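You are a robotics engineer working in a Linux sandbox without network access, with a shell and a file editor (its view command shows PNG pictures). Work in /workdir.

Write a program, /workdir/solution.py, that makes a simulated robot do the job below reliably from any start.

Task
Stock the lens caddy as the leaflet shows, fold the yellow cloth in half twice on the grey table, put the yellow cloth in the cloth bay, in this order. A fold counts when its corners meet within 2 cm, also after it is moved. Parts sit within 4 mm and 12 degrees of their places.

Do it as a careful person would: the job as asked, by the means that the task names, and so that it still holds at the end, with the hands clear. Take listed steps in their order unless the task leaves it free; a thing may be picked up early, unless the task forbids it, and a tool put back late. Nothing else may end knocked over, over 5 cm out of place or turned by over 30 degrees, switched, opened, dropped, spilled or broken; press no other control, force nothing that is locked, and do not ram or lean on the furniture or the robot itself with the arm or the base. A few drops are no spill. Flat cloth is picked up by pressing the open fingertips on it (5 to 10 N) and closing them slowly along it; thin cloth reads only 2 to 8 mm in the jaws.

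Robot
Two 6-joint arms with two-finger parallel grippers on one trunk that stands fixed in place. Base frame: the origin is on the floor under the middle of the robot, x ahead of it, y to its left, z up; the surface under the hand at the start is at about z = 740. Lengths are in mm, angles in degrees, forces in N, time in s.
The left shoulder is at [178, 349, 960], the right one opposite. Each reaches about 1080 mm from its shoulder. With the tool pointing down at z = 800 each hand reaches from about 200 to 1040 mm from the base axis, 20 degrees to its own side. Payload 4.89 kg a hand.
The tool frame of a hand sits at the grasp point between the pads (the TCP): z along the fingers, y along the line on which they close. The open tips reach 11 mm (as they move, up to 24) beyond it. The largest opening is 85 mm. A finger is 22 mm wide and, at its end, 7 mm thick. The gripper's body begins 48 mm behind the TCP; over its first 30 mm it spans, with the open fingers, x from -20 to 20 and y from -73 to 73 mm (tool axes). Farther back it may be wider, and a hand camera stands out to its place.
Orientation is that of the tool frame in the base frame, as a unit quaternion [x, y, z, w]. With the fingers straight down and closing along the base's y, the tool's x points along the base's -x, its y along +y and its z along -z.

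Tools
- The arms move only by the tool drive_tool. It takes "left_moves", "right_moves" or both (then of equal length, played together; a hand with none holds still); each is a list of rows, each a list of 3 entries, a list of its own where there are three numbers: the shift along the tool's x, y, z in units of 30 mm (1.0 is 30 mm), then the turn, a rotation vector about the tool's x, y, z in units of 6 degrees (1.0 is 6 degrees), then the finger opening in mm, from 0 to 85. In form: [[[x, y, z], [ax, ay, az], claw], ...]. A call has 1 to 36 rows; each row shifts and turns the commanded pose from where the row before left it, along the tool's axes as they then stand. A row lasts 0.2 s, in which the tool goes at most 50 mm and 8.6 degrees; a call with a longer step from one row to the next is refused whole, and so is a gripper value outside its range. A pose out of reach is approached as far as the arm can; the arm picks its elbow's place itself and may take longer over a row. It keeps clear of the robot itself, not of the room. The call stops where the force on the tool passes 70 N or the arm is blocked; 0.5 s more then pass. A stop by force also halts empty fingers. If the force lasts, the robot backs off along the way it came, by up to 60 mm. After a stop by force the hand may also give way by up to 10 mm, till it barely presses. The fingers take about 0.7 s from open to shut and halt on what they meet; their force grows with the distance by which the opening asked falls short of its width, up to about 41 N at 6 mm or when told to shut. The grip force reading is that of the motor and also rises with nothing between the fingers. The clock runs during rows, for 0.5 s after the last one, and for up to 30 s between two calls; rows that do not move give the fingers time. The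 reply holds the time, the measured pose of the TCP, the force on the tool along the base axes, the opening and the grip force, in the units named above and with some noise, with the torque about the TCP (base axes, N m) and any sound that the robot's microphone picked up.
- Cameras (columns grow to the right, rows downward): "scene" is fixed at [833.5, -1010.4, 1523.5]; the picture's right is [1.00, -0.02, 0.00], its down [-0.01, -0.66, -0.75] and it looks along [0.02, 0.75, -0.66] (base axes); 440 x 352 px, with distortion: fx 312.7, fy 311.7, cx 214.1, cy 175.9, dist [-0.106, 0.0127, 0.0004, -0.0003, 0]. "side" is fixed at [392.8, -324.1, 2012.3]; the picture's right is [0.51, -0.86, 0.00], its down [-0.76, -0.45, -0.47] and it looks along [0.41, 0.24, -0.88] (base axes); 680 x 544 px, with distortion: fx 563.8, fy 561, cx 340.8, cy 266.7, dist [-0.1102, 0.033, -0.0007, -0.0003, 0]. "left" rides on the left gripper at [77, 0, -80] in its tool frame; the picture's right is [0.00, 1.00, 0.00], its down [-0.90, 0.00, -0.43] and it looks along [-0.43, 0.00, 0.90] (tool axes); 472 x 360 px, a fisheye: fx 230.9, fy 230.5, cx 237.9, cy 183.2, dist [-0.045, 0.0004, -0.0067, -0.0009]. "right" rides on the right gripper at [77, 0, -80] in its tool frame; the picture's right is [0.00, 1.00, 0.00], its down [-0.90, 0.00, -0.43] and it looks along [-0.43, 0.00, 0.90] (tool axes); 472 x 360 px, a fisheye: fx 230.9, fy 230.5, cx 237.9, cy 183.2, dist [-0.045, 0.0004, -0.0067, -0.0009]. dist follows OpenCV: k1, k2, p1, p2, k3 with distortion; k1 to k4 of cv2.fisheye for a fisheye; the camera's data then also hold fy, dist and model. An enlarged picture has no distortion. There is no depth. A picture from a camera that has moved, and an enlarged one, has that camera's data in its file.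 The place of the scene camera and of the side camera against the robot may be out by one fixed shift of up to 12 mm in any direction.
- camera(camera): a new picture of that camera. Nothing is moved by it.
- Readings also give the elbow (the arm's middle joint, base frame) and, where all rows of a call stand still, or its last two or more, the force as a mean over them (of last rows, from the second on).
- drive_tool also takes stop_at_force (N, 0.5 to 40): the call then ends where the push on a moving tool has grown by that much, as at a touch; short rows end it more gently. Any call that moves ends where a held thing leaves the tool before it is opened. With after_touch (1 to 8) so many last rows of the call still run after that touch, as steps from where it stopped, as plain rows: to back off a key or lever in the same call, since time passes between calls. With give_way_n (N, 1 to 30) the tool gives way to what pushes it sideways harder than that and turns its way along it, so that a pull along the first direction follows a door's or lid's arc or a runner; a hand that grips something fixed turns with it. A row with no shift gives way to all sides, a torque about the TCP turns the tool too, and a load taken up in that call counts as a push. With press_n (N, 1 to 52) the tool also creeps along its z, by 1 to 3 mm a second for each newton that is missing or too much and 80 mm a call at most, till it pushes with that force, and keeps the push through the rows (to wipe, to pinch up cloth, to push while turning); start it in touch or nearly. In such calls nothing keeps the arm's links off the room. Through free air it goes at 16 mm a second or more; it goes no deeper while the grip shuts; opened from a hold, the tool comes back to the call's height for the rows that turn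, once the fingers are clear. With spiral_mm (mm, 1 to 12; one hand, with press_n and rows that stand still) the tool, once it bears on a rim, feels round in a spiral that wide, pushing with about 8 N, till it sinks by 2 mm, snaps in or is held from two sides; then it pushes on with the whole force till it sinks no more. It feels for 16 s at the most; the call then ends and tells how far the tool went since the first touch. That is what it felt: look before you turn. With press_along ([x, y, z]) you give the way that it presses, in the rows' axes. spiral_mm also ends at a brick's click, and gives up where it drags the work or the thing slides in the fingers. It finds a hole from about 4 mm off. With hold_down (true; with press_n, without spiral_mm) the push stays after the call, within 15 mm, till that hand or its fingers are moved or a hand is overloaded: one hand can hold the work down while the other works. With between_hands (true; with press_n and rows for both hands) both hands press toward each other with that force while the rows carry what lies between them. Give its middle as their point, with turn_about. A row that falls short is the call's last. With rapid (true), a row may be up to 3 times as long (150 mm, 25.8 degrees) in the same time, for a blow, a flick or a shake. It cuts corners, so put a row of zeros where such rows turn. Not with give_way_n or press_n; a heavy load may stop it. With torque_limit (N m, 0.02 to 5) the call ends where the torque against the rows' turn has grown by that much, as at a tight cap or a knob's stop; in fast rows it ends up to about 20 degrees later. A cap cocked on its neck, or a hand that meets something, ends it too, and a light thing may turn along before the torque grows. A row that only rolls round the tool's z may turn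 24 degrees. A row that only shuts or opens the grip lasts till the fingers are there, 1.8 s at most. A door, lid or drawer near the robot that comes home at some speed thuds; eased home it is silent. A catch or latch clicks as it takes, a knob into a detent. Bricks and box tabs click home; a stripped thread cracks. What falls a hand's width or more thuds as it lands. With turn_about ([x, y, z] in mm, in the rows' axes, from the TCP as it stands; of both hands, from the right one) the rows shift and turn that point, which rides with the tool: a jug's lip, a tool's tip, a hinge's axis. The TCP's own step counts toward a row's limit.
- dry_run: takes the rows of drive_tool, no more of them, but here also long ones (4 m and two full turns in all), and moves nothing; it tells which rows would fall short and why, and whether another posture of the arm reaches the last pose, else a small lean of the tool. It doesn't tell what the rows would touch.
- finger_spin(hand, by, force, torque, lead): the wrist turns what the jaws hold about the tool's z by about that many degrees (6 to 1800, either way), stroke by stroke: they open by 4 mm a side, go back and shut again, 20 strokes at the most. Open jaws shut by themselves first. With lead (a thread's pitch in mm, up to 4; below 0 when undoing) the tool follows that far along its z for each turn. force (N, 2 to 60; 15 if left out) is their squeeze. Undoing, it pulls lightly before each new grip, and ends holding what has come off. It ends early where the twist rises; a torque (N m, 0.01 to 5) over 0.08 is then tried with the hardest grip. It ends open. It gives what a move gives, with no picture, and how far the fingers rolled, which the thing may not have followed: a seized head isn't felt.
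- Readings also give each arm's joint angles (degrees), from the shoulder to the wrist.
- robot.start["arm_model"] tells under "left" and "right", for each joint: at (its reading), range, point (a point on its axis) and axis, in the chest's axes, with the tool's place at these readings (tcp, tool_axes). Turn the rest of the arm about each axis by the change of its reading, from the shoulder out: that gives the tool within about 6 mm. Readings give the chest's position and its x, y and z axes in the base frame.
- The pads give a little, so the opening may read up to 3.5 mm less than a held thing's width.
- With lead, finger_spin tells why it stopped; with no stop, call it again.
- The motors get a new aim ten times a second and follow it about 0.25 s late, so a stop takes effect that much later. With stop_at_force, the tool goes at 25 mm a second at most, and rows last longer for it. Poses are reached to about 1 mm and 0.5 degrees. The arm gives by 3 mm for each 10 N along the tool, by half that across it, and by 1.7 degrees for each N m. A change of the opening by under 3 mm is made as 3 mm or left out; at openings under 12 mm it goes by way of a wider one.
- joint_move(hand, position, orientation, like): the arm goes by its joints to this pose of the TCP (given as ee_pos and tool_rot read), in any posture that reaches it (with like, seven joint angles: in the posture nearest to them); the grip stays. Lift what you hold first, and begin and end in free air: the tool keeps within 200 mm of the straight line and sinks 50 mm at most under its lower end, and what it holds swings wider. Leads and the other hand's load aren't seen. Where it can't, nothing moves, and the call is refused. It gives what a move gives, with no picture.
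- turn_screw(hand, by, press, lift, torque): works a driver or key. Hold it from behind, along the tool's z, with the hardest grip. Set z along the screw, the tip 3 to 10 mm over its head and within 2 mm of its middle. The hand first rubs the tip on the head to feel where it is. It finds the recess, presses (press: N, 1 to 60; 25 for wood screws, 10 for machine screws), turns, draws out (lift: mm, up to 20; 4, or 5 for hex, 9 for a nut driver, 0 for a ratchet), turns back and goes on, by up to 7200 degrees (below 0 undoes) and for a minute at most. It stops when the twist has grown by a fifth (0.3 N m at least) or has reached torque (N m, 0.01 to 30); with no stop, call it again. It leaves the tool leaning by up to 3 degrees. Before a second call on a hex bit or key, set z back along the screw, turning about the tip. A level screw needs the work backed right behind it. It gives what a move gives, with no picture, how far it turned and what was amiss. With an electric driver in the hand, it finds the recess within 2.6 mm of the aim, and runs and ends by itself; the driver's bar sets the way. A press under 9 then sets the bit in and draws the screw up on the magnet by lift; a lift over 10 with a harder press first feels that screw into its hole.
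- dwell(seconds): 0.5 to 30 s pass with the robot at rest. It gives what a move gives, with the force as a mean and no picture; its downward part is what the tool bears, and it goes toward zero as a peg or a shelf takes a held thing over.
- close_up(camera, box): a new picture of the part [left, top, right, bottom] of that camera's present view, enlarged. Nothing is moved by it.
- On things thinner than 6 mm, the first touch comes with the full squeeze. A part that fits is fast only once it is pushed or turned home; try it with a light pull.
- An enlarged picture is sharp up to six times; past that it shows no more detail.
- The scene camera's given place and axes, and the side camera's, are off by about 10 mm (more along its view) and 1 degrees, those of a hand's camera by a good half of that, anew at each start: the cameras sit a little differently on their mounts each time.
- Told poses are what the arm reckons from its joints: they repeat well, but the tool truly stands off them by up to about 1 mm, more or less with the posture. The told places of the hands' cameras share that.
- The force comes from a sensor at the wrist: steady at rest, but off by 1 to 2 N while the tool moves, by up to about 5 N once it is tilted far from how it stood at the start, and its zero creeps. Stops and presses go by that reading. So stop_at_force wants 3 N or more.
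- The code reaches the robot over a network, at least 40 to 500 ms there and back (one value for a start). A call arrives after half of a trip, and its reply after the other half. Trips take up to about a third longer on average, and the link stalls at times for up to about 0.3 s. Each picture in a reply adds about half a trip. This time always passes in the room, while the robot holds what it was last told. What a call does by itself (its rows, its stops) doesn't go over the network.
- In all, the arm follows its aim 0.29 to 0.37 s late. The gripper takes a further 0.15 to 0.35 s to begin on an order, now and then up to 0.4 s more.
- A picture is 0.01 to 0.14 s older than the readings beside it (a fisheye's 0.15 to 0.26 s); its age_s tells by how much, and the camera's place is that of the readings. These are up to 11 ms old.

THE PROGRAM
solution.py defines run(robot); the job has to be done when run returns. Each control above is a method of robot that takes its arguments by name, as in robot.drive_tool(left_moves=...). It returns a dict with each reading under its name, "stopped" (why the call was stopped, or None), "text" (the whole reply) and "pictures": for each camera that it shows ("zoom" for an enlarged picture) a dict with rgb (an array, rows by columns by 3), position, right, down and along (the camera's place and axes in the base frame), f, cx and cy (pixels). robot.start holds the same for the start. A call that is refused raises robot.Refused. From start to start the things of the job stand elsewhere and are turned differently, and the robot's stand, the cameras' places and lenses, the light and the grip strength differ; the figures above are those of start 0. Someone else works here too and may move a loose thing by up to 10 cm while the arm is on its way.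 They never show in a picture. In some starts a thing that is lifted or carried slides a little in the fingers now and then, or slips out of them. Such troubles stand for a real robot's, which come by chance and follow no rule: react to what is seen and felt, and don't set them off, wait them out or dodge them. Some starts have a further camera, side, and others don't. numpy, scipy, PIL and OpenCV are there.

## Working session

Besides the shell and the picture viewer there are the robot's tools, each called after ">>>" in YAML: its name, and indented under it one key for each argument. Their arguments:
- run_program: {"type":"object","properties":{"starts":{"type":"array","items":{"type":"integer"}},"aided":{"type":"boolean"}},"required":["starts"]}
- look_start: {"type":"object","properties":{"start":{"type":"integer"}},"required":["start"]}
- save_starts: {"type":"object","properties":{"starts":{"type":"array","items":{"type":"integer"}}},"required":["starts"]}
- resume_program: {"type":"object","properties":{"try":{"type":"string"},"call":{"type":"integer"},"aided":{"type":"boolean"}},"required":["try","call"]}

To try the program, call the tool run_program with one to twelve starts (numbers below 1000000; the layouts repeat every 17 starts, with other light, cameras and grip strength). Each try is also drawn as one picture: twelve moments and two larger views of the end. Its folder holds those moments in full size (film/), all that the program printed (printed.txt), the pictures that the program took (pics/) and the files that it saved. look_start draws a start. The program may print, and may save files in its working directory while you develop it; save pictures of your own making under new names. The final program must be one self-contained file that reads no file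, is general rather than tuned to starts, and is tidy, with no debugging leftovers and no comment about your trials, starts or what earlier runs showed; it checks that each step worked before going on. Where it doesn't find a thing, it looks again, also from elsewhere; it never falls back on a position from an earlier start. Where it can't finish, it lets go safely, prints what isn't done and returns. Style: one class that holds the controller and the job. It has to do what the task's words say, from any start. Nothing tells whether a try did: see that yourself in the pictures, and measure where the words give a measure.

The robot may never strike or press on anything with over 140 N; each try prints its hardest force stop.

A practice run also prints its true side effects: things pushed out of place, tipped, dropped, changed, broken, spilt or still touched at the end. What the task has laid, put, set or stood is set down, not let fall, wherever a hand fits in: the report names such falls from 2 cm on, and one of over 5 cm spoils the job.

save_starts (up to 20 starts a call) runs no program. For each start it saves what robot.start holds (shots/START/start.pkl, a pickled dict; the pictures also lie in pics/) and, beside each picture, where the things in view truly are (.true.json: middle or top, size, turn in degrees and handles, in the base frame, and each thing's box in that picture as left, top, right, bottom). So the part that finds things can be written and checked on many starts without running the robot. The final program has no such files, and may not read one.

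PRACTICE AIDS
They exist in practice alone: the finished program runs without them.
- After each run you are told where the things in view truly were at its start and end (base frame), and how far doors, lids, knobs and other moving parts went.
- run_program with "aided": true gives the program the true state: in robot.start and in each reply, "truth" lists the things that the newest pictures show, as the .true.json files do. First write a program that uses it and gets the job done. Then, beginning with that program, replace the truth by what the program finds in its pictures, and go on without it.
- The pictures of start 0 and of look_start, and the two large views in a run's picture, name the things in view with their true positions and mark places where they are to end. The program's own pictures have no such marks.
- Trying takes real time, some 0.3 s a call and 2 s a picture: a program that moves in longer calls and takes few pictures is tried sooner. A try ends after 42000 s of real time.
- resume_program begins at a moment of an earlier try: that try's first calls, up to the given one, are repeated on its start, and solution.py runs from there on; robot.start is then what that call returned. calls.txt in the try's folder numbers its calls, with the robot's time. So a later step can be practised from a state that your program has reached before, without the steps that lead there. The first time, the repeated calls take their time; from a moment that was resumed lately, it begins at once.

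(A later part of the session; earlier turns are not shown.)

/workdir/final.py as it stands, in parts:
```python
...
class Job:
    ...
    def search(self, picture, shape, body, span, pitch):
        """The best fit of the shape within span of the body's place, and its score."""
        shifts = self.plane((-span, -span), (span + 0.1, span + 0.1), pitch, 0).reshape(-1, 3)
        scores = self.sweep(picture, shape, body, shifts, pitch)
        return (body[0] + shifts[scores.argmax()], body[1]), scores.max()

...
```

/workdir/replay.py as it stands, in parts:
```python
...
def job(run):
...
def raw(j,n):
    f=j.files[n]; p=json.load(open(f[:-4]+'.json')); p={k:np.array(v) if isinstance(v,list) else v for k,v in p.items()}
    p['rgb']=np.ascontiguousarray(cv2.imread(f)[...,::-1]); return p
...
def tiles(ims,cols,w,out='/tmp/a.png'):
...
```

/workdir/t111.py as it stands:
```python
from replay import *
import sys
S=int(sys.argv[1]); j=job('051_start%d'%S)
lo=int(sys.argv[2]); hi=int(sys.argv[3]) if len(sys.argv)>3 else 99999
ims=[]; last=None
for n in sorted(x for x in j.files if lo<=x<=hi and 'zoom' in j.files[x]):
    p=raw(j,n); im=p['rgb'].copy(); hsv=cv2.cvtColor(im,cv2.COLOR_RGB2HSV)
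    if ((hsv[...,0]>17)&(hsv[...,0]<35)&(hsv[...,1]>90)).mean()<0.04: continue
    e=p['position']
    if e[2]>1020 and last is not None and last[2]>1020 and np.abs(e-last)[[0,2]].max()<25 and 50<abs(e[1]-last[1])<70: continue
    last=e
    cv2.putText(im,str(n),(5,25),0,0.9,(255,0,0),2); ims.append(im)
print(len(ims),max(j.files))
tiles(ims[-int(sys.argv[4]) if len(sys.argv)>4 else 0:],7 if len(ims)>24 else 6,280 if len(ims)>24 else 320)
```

View /tmp/a.png

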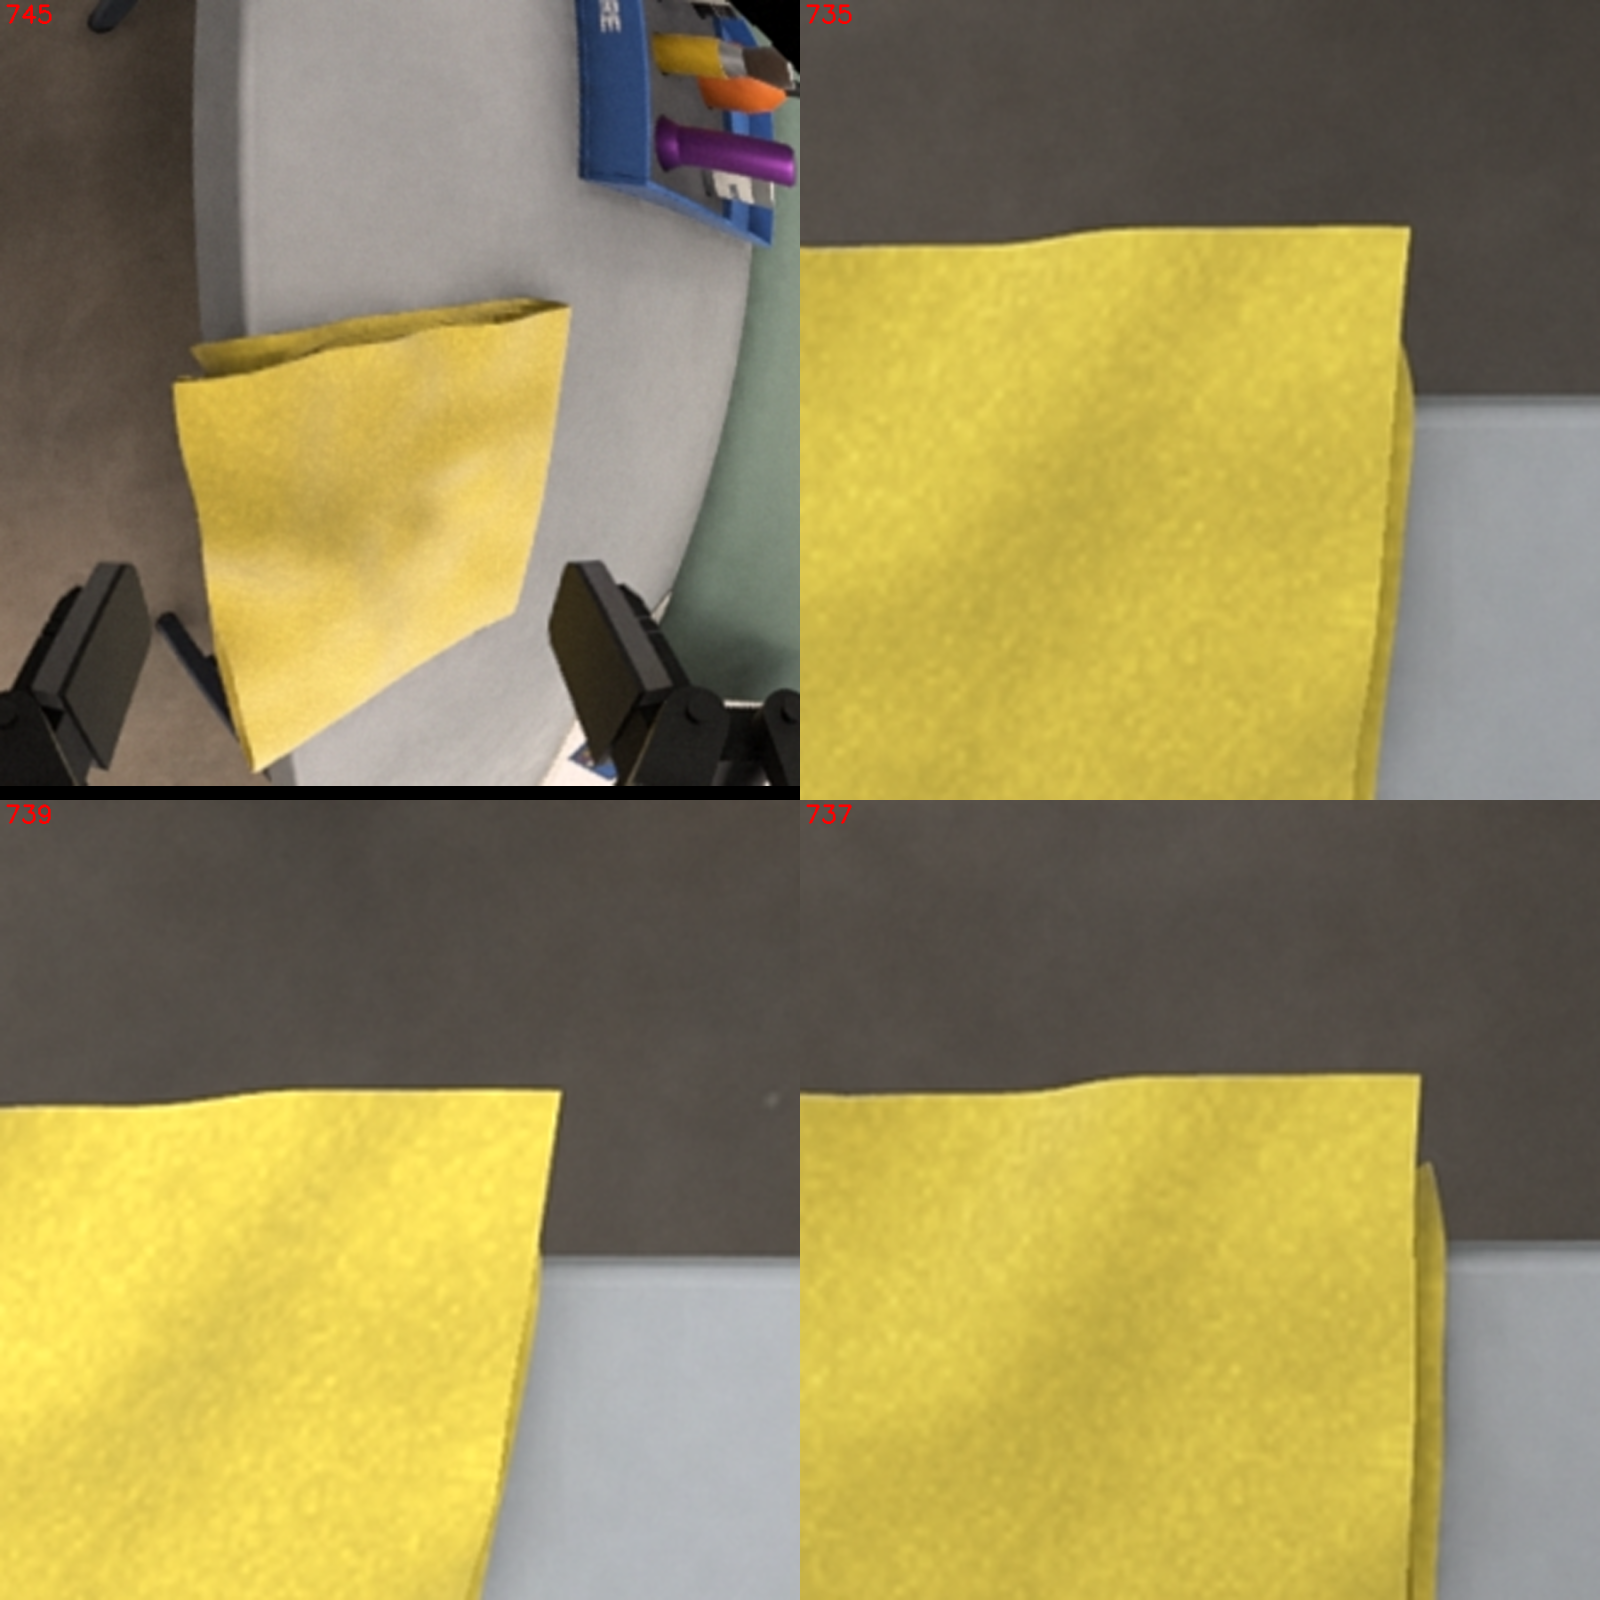

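```bash
cd /workdir; python3 t111.py 117 900 9999 35
```

```text
cal 117 left [34, 36, 39, 41, 44, 46, 49, 51] 8 0.99 [ 2.15 -4.71  8.72  0.02  0.06 -0.27] [0.5 0.  0. ]
cal 117 right [56, 58, 61, 63, 66, 68, 71, 73] 8 1.0 [-3.68  1.36 -2.04 -0.4   0.27 -0.95] [-0.7 -0.8  0. ]
54 1336
```

View /tmp/a.png

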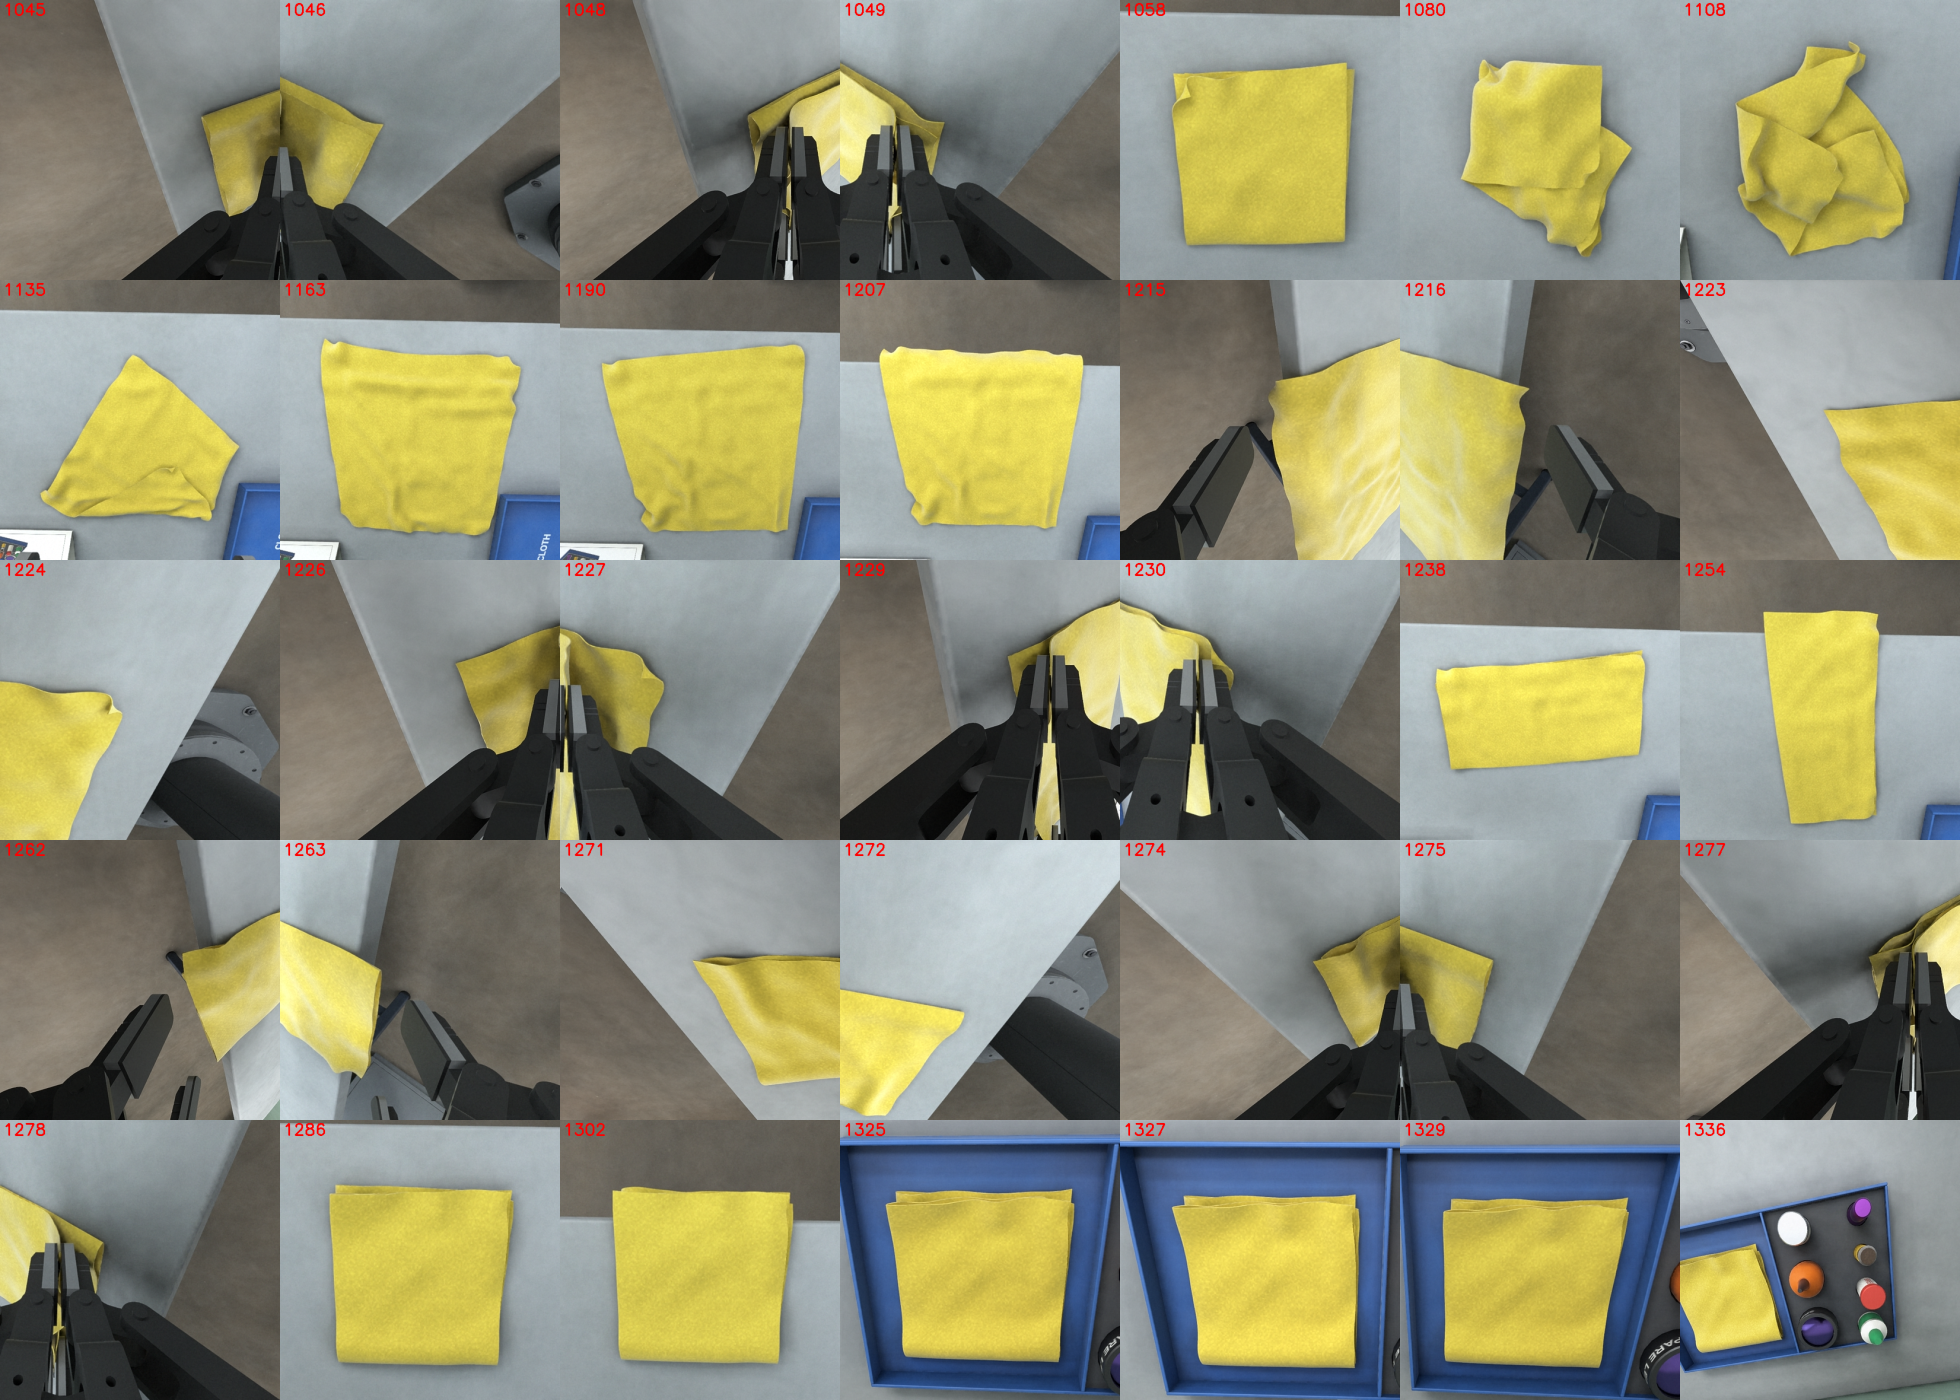

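```bash
cd /workdir; python3 t111.py 115 500 9999 28; cp /tmp/a.png /tmp/b.png; cat > t112.py <<'EOF'
from replay import *
import sys
S=int(sys.argv[1]); j=job('051_start%d'%S)
ims=[]; N=sorted(j.files)
for a,n in zip(N,N[1:]):
    if n!=a+1 or 'zoom' in j.files[a] or 'zoom' not in j.files[n]: continue
    p=raw(j,n); im=p['rgb'].copy(); hsv=cv2.cvtColor(im,cv2.COLOR_RGB2HSV)
    if ((hsv[...,0]>17)&(hsv[...,0]<35)&(hsv[...,1]>90)).mean()<0.04 or p['position'][2]<1020: continue
    cv2.putText(im,str(n),(5,45),0,1.6,(255,0,0),3); ims.append(im)
print(len(ims)); tiles(ims,10,196)
EOF
python3 t112.py 111
```

```text
cal 115 left [33, 36, 38, 41, 43, 46, 49, 51] 8 0.99 [  2.93  -0.9  -11.35  -0.19   0.23  -0.35] [-1.3  0.6  0. ]
cal 115 right [56, 58, 61, 63, 68, 71, 73] 7 1.0 [-6.18 -1.36 -2.66 -0.26  0.75  0.11] [ 1.2 -0.3  0. ]
33 724
cal 111 left [34, 36, 39, 41, 45, 47, 50, 52] 8 0.98 [-1.79  0.37  6.02 -0.09 -0.16  0.07] [-0.7  0.1  0. ]
cal 111 right [64, 66, 69, 71, 74, 76, 79] 7 0.99 [-4.33  1.34 -2.52 -0.05 -0.53 -0.01] [ 0.6 -0.1  0. ]
60
```

View /tmp/b.png

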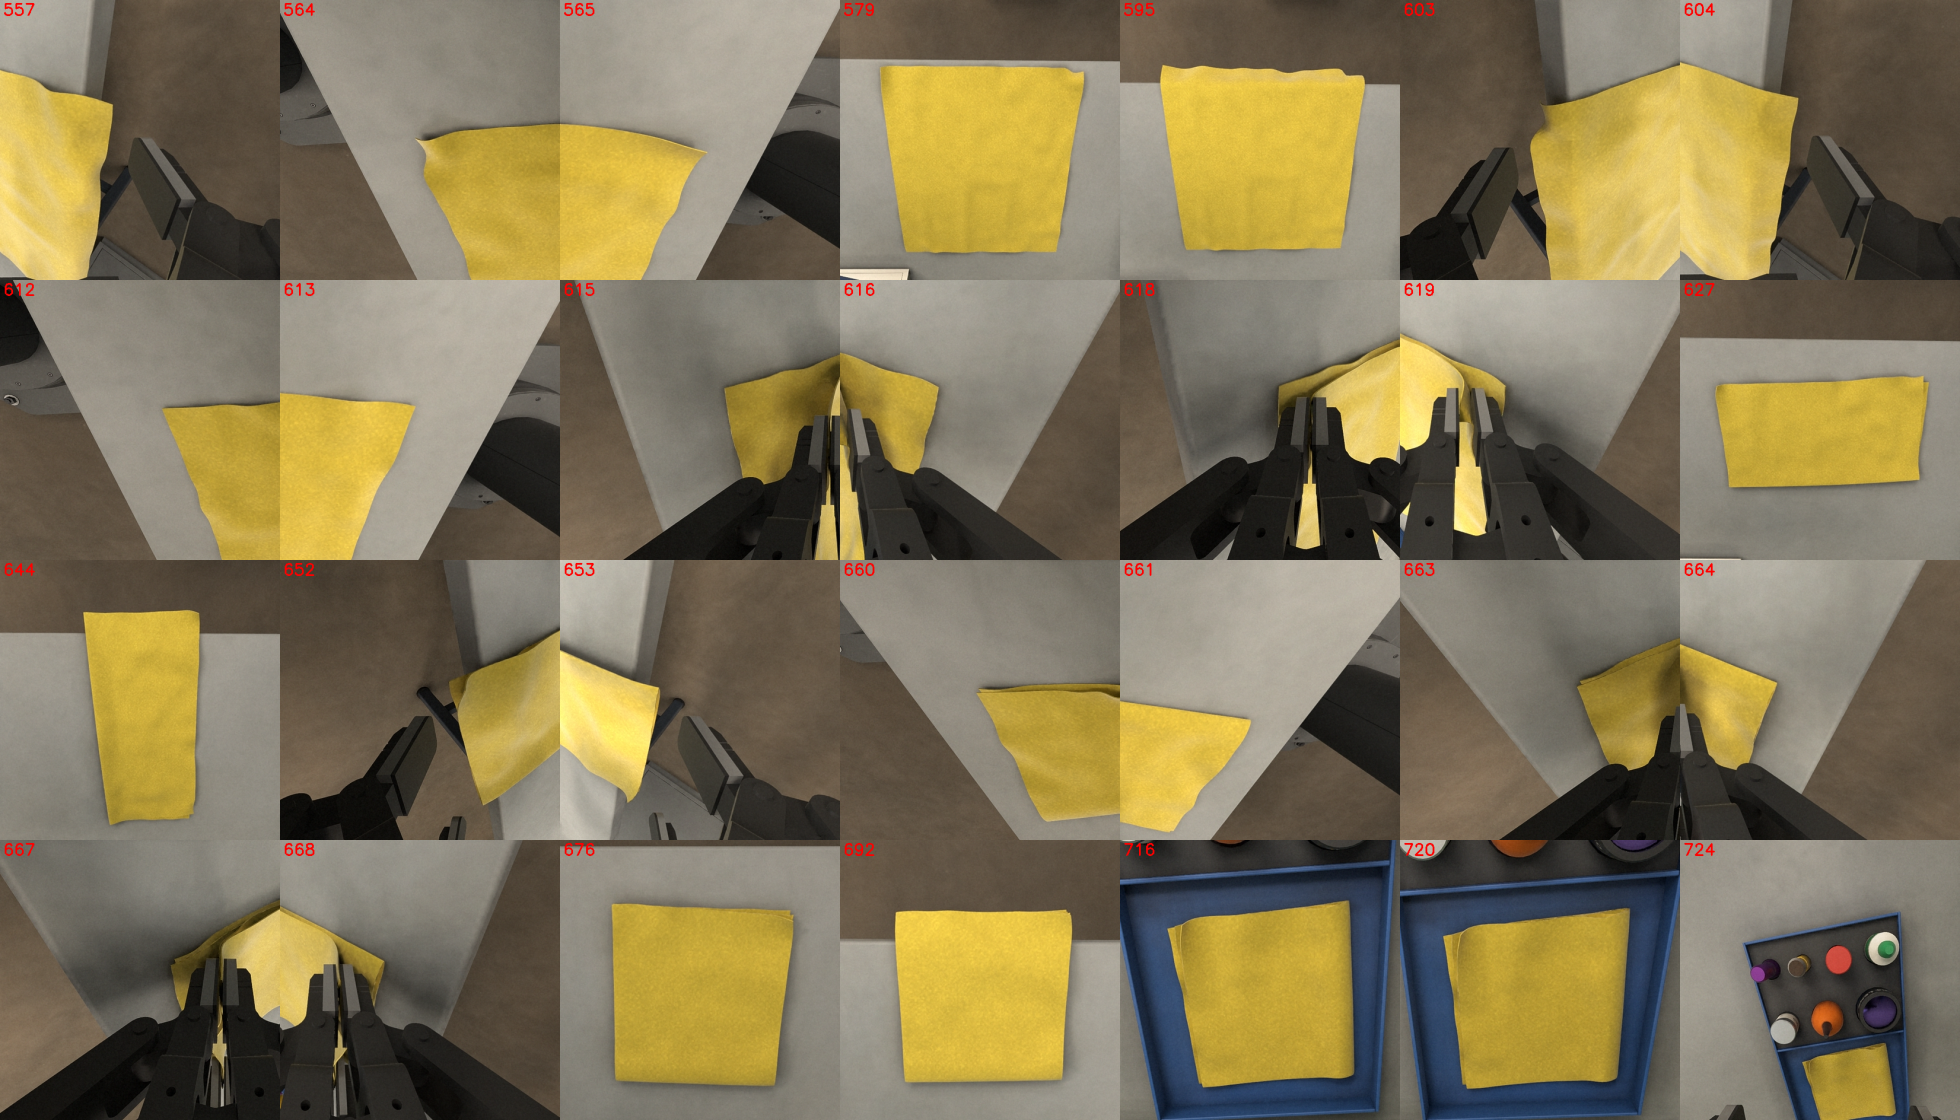

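View /tmp/a.png

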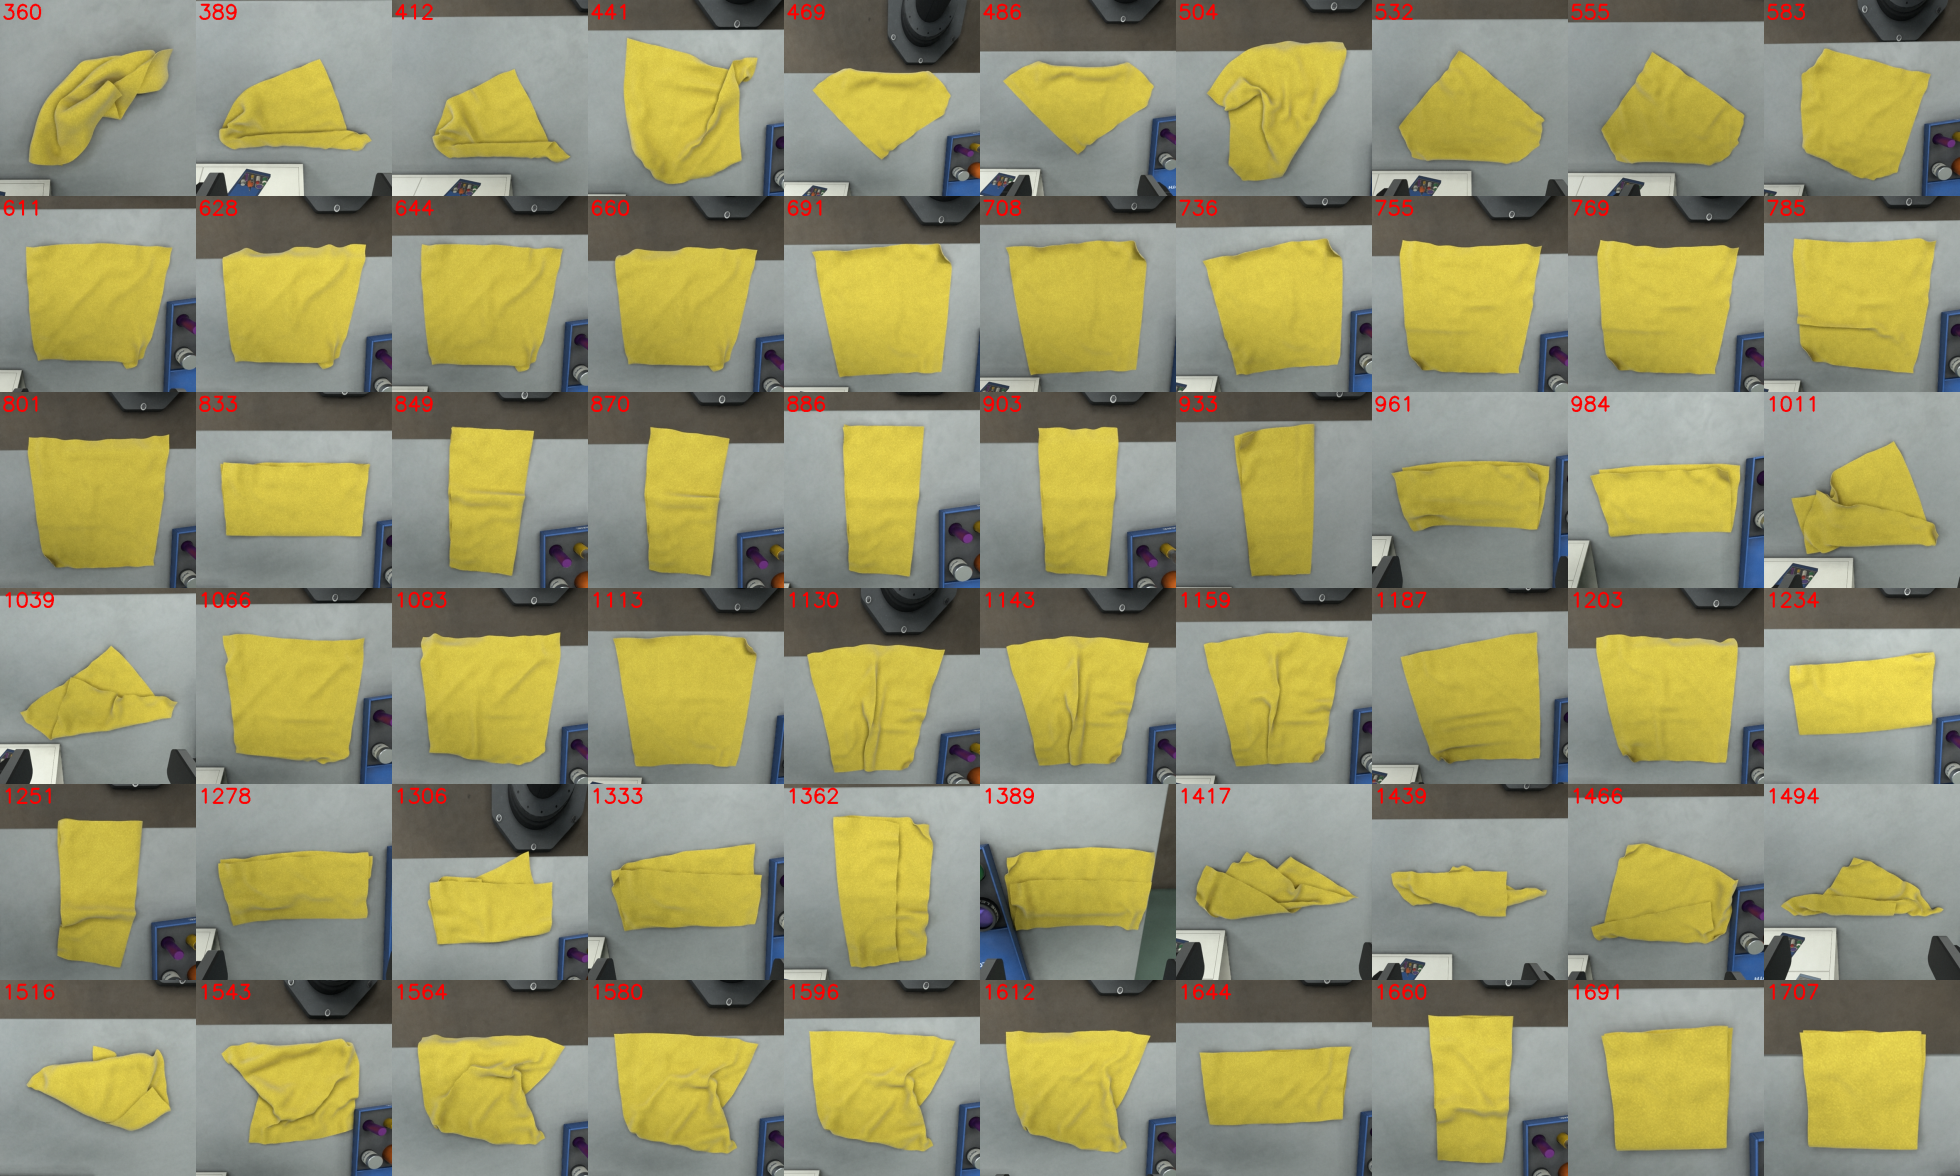

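```bash
cd /workdir; cat > t113.py <<'EOF'
import glob,re,json,numpy as np
from scipy.spatial.transform import Rotation
for f in sorted(glob.glob('runs/04[78]_start*/log.txt')):
    L=open(f).read().split('\n'); idx=[i for i,l in enumerate(L) if 'STEP stow' in l]
    if not idx: continue
    i=idx[-1]; rows=[]
    st=[l for l in L[:i] if 'CL STATE' in l][-2:]
    line=[l for l in L[i:] if ' stow ' in l and 'array' in l]
    if not line: continue
    m=re.search(r'\(array\(\[([^\]]*)\]\), (?:np.float64\()?([-\d.]+)',line[0]); end=np.array([float(x) for x in m.group(1).split(',')]); h=float(m.group(2))
    q=lambda l: np.array(json.loads(re.search(r'\[\[.*?\]\]',l).group(0)),float)
    q0=q(st[0]); order=np.argsort(q0[:,2]+1e-3*q(st[1])[:,2])
    print(f[5:16],'heading',round(h),[l.split('clamped')[1] for l in L[i:] if 'clamped' in l][:1])
    print('   folded ',(q0[order]-np.r_[q0[:,:2].mean(0),741]).round().astype(int).tolist())
    for l in L[i:]:
        m=re.search(r'CL (placed|opened|drawn|STATE|wall)',l)
        if m and m.group(1)!='wall':
            r=Rotation.from_euler('z',-h,degrees=True).apply(q(l)[order]-np.r_[end[:2],745]); print('   %-7s'%m.group(1),r.round().astype(int).tolist())
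            if m.group(1)=='STATE': break
EOF
python3 t113.py
```

```text
047_start72 heading -90 [' 2 left 3.20 10.50 [-2.0, 0.1, 1.4]']
   folded  [[-1, 2, 0], [4, 4, 0], [-3, -10, 1], [1, 2, 2]]
   placed  [[-17, 40, 23], [-7, 41, 31], [-7, 27, 31], [-1, 37, 36]]
   opened  [[-17, 39, 22], [-14, 40, 28], [-12, 26, 29], [-12, 36, 33]]
   drawn   [[-24, 42, 0], [-24, 41, 1], [-25, 28, 1], [-23, 40, 6]]
   STATE   [[-24, 42, 0], [-24, 41, 1], [-25, 28, 1], [-23, 40, 6]]
047_start74 heading 7 [' 2 left 2.80 38.80 [1.5, -0.1, 5.8]']
   folded  [[1, 0, 0], [-2, -2, 1], [0, 0, 2], [1, 0, 3]]
   placed  [[-12, 41, 22], [-10, 39, 27], [-9, 41, 28], [-10, 42, 31]]
   opened  [[-13, 39, 21], [-12, 37, 26], [-12, 39, 27], [-13, 39, 29]]
   drawn   [[-23, 42, 0], [-24, 40, 1], [-23, 42, 1], [-23, 43, 2]]
   STATE   [[-23, 42, 0], [-24, 40, 1], [-23, 42, 1], [-23, 43, 2]]
047_start75 heading 88 [' 2 left 3.10 31.60 [2.7, -0.2, 11.7]']
   folded  [[1, 0, 0], [-2, -2, 2], [1, 1, 2], [0, 1, 4]]
   placed  [[-19, 36, 16], [-13, 38, 27], [-13, 42, 26], [-11, 43, 30]]
   opened  [[-18, 36, 17], [-18, 36, 25], [-16, 40, 28], [-13, 41, 33]]
   drawn   [[-25, 37, 0], [-27, 38, 2], [-25, 42, 2], [-24, 43, 5]]
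047_start78 heading 89 [' 2 left 3.60 21.10 [2.1, -0.1, 8.9]']
   folded  [[-7, -6, 0], [0, 2, 0], [6, 1, 6], [1, 3, 7]]
   placed  [[-19, 33, 30], [-16, 37, 19], [-10, 41, 24], [-9, 44, 31]]
   opened  [[-19, 29, 30], [-16, 35, 20], [-10, 41, 26], [-11, 42, 33]]
   drawn   [[-33, 30, 0], [-26, 38, 0], [-21, 41, 3], [-25, 43, 6]]
   STATE   [[-33, 30, 0], [-26, 38, 0], [-21, 41, 3], [-25, 43, 6]]
047_start79 heading -16 [' 2 left 3.50 13.00 [1.9, -0.5, 4.6]']
   folded  [[2, 2, 1], [0, 3, 2], [-2, -7, 2], [0, 3, 3]]
   placed  [[-11, 40, 22], [-13, 40, 28], [-9, 30, 32], [-4, 43, 32]]
   opened  [[-13, 40, 21], [-15, 39, 28], [-10, 30, 32], [-12, 42, 29]]
   drawn   [[-24, 42, 1], [-28, 41, 1], [-28, 31, 3], [-24, 44, 2]]
   STATE   [[-24, 42, 1], [-28, 41, 1], [-28, 31, 3], [-24, 44, 2]]
047_start80 heading 34 [' 2 left 3.10 10.00 [0.2, -0.7, 3.5]']
   folded  [[2, 3, 0], [2, 2, 1], [-4, -7, 3], [0, 1, 4]]
   placed  [[-14, 42, 25], [-9, 42, 32], [-9, 33, 35], [0, 41, 39]]
   opened  [[-16, 41, 23], [-13, 41, 29], [-11, 33, 34], [-12, 42, 35]]
   drawn   [[-26, 42, 0], [-27, 42, 1], [-32, 33, 3], [-28, 43, 4]]
   STATE   [[-26, 42, 0], [-27, 42, 1], [-32, 33, 3], [-28, 43, 4]]
047_start81 heading -86 [' 2 left 3.30 32.40 [1.3, -1.1, 6.5]']
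   folded  [[0, 1, 0], [0, -3, 1], [0, 3, 1], [0, -2, 8]]
   placed  [[-15, 41, 18], [-11, 38, 25], [-9, 44, 27], [-3, 41, 28]]
   opened  [[-16, 40, 15], [-14, 36, 19], [-11, 42, 25], [-2, 41, 28]]
   drawn   [[-23, 42, -1], [-24, 39, 0], [-22, 43, 4], [-20, 39, 8]]
   STATE   [[-23, 42, -1], [-24, 39, 0], [-22, 43, 4], [-20, 39, 8]]
047_start82 heading -87 [' 2 left 2.90 33.40 [0.4, 1.1, 3.3]']
   folded  [[-1, -2, 0], [0, -1, 1], [0, -3, 2], [2, 6, 4]]
   placed  [[-17, -40, 25], [-13, -40, 28], [-12, -43, 31], [-7, -38, 31]]
   opened  [[-16, -39, 25], [-12, -39, 30], [-11, -42, 31], [-8, -36, 30]]
   drawn   [[-29, -41, 0], [-29, -40, 2], [-29, -43, 2], [-24, -38, 4]]
   STATE   [[-29, -41, 0], [-29, -40, 2], [-29, -43, 2], [-24, -38, 4]]
048_start85 heading 74 [' 2 left 3.20 23.80 [-1.0, 0.7, 2.7]']
   folded  [[-4, 1, 5], [6, 3, 9], [0, -1, 10], [-2, -2, 11]]
   placed  [[-10, 39, 27], [-5, 43, 26], [-8, 40, 28], [-9, 40, 28]]
   opened  [[-12, 37, 27], [-7, 43, 29], [-8, 40, 30], [-9, 40, 29]]
   drawn   [[-27, 38, 2], [-22, 42, 5], [-26, 40, 5], [-27, 39, 4]]
   STATE   [[-27, 38, 2], [-22, 42, 5], [-26, 40, 5], [-27, 39, 4]]
048_start86 heading 75 [' 2 left 2.70 37.30 [0.9, -1.6, 9.1]']
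   folded  [[0, 3, 0], [-4, 0, 1], [2, -5, 4], [1, 2, 5]]
   placed  [[-13, 43, 18], [-16, 41, 25], [-7, 38, 25], [-3, 45, 29]]
   opened  [[-11, 43, 22], [-13, 40, 31], [-7, 36, 30], [-6, 43, 34]]
   drawn   [[-23, 44, 0], [-29, 42, 1], [-23, 38, 3], [-21, 46, 5]]
   STATE   [[-23, 44, 0], [-29, 42, 1], [-23, 38, 3], [-21, 46, 5]]
048_start88 heading -4 [' 2 left 2.90 28.70 [1.4, 1.3, 4.4]']
   folded  [[1, 4, 0], [2, 2, 1], [-3, -3, 2], [1, -2, 13]]
   placed  [[-19, 41, 22], [-13, 43, 29], [-18, 35, 29], [1, 38, 40]]
   opened  [[-19, 41, 21], [-16, 40, 26], [-15, 35, 31], [-3, 41, 37]]
   drawn   [[-27, 43, 0], [-26, 42, 1], [-30, 36, 1], [-25, 41, 12]]
   STATE   [[-27, 43, 0], [-26, 42, 1], [-30, 36, 1], [-25, 41, 12]]
048_start89 heading 91 [' 2 left 3.30 14.80 [1.5, -0.9, 2.3]']
   folded  [[0, -1, 0], [-1, 0, 6], [0, 0, 7], [1, 0, 14]]
   placed  [[-14, -40, 21], [-10, -37, 30], [-10, -37, 32], [-2, -36, 36]]
   opened  [[-14, -39, 21], [-10, -37, 30], [-10, -36, 32], [-5, -36, 35]]
   drawn   [[-23, -40, 0], [-27, -37, 2], [-27, -38, 3], [-25, -38, 7]]
   STATE   [[-23, -40, 0], [-27, -37, 2], [-27, -38, 3], [-25, -38, 7]]
048_start90 heading -86 [' 2 left 3.60 31.90 [0.1, -1.2, 2.9]']
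   folded  [[-2, 0, 0], [-4, 0, 0], [2, -2, 5], [2, 2, 8]]
   placed  [[-16, 38, 13], [-15, 41, 17], [-4, 42, 20], [-1, 39, 26]]
   opened  [[-16, 39, 14], [-15, 41, 20], [-7, 41, 19], [-5, 42, 23]]
   drawn   [[-19, 43, 0], [-21, 43, 0], [-13, 41, 7], [-12, 43, 11]]
048_start91 heading 8 [' 2 left 3.10 32.10 [2.2, -3.1, 7.4]']
   folded  [[-1, 0, 0], [-7, -8, 0], [3, 4, 7], [4, 2, 8]]
   placed  [[-15, 38, 21], [-13, 31, 31], [-5, 45, 26], [-5, 42, 28]]
   opened  [[-12, 38, 23], [-14, 28, 34], [-7, 44, 29], [-6, 41, 30]]
   drawn   [[-27, 37, 0], [-34, 28, 0], [-23, 43, 6], [-21, 41, 7]]
   STATE   [[-27, 37, 0], [-34, 28, 0], [-23, 43, 6], [-21, 41, 7]]
048_start92 heading 88 [' 2 left 2.70 37.00 [-0.6, 0.2, 4.8]']
   folded  [[0, 3, 0], [0, -3, 2], [2, 4, 2], [-2, -3, 12]]
   placed  [[-18, 37, 25], [-15, 33, 31], [-10, 45, 33], [-4, 39, 38]]
   opened  [[-18, 35, 25], [-15, 30, 33], [-18, 40, 32], [-12, 37, 37]]
   drawn   [[-29, 39, 0], [-31, 34, 2], [-29, 43, 0], [-29, 40, 7]]
   STATE   [[-29, 39, 0], [-31, 34, 2], [-29, 43, 0], [-29, 40, 7]]
048_start93 heading 68 [' 2 left 3.20 27.70 [0.0, 0.6, 7.9]']
   folded  [[-1, 0, 1], [5, -1, 2], [-6, -1, 5], [2, 1, 5]]
   placed  [[-13, -42, 18], [-8, -44, 19], [-5, -42, 33], [-1, -41, 26]]
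   opened  [[-13, -41, 19], [-7, -44, 21], [-10, -41, 33], [-6, -41, 24]]
   drawn   [[-21, -42, 2], [-18, -45, 3], [-27, -42, 6], [-16, -42, 5]]
   STATE   [[-21, -42, 2], [-18, -45, 3], [-27, -42, 6], [-16, -42, 5]]
048_start94 heading -82 [' 2 left 3.10 22.50 [1.7, 0.3, 4.1]']
   folded  [[2, -1, 0], [1, -1, 2], [-2, 2, 3], [-2, 1, 5]]
   placed  [[-13, -44, 17], [-10, -44, 26], [-10, -43, 29], [-8, -45, 33]]
   opened  [[-15, -43, 15], [-15, -42, 23], [-16, -41, 26], [-15, -42, 29]]
   drawn   [[-21, -44, 0], [-25, -44, 2], [-27, -44, 3], [-25, -44, 4]]
   STATE   [[-21, -44, 0], [-25, -44, 2], [-27, -44, 3], [-25, -44, 4]]
048_start95 heading 89 [' 2 left 3.20 21.80 [1.8, -0.3, 5.5]']
   folded  [[12, 4, 0], [-1, 2, 1], [-3, -1, 1], [-9, -5, 5]]
   placed  [[-6, 44, 4], [-6, 44, 22], [-7, 41, 23], [0, 38, 35]]
   opened  [[-6, 44, 4], [-8, 44, 23], [-12, 40, 21], [-6, 40, 36]]
   drawn   [[-7, 46, 0], [-21, 43, 1], [-22, 40, 1], [-25, 40, 7]]
   STATE   [[-7, 46, 0], [-21, 43, 1], [-22, 40, 1], [-25, 40, 7]]
```

```bash
cd /workdir; ls; wc -l src/*.py; diff solution.py final_050.py && echo same
```

```text
__pycache__
at.sh
b.sh
base.py
build.sh
cal0.py
cal1.py
cal2.py
cx.py
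dec.py
dec2.py
devlib.py
e0.py
e1.py
e10.py
e11.py
e12.py
e13.py
e14.py
e15.py
e16.py
e17.py
e18.py
e19.py
e2.py
e20.py
e21.py
e22.py
e3.py
e4.py
e5.py
e6.py
e7.py
e8.py
e9.py
ed.py
ex.py
ex_stock.py
final.py
final_049.py
final_050.py
fmt1.py
lg.sh
lib.py
looks.pkl
mock.py
mock2.py
mock3.py
mont.py
mounts005.pkl
pics
replay.py
runs
seq.py
sh2.sh
shots
show.sh
solution.py
sq.py
src
src_old_0130
src_old_0320
src_old_0755
src_old_0810
src_old_1030
src_old_1300
src_old_1320
src_old_1600
src_old_1900
src_old_2120
src_old_2150
start0
strip.py
t1.py
t10.py
t100.py
t101.py
t102.py
t103.py
t104.py
t105.py
t106.py
t107.py
t108.py
t109.py
t11.py
t110.py
t111.py
t112.py
t113.py
t12.py
t13.py
t2.py
t20.py
t21.py
t22.py
t23.py
t24.py
t25.py
t26.py
t27.py
t3.py
t30.py
t31.py
t32.py
t33.py
t34.py
t35.py
t36.py
t4.py
t40.py
t41.py
t42.py
t43.py
t44.py
t45.py
t46.py
t5.py
t50.py
t51.py
t6.py
t60.py
t61.py
t62.py
t63.py
t64.py
t65.py
t66.py
t7.py
t70.py
t71.py
t72.py
t73.py
t74.py
t75.py
t76.py
t8.py
t80.py
t81.py
t9.py
t90.py
t91.py
t92.py
t93.py
t94.py
t95.py
t96.py
t97.py
t98.py
t99.py
twofold.pkl
v.py
   150 src/00_head.py
    42 src/05_init.py
   198 src/10_motion.py
    44 src/15_room.py
   240 src/20_camera.py
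    66 src/25_table.py
    92 src/30_caddy.py
    64 src/40_shapes.py
   226 src/45_spot.py
   373 src/50_stock.py
    56 src/55_arms.py
   202 src/60_cloth_see.py
   230 src/65_cloth_hands.py
   147 src/70_spread.py
   213 src/72_edge.py
   208 src/75_fold.py
   136 src/80_job.py
   139 src/dev.py
  2826 total
same
```

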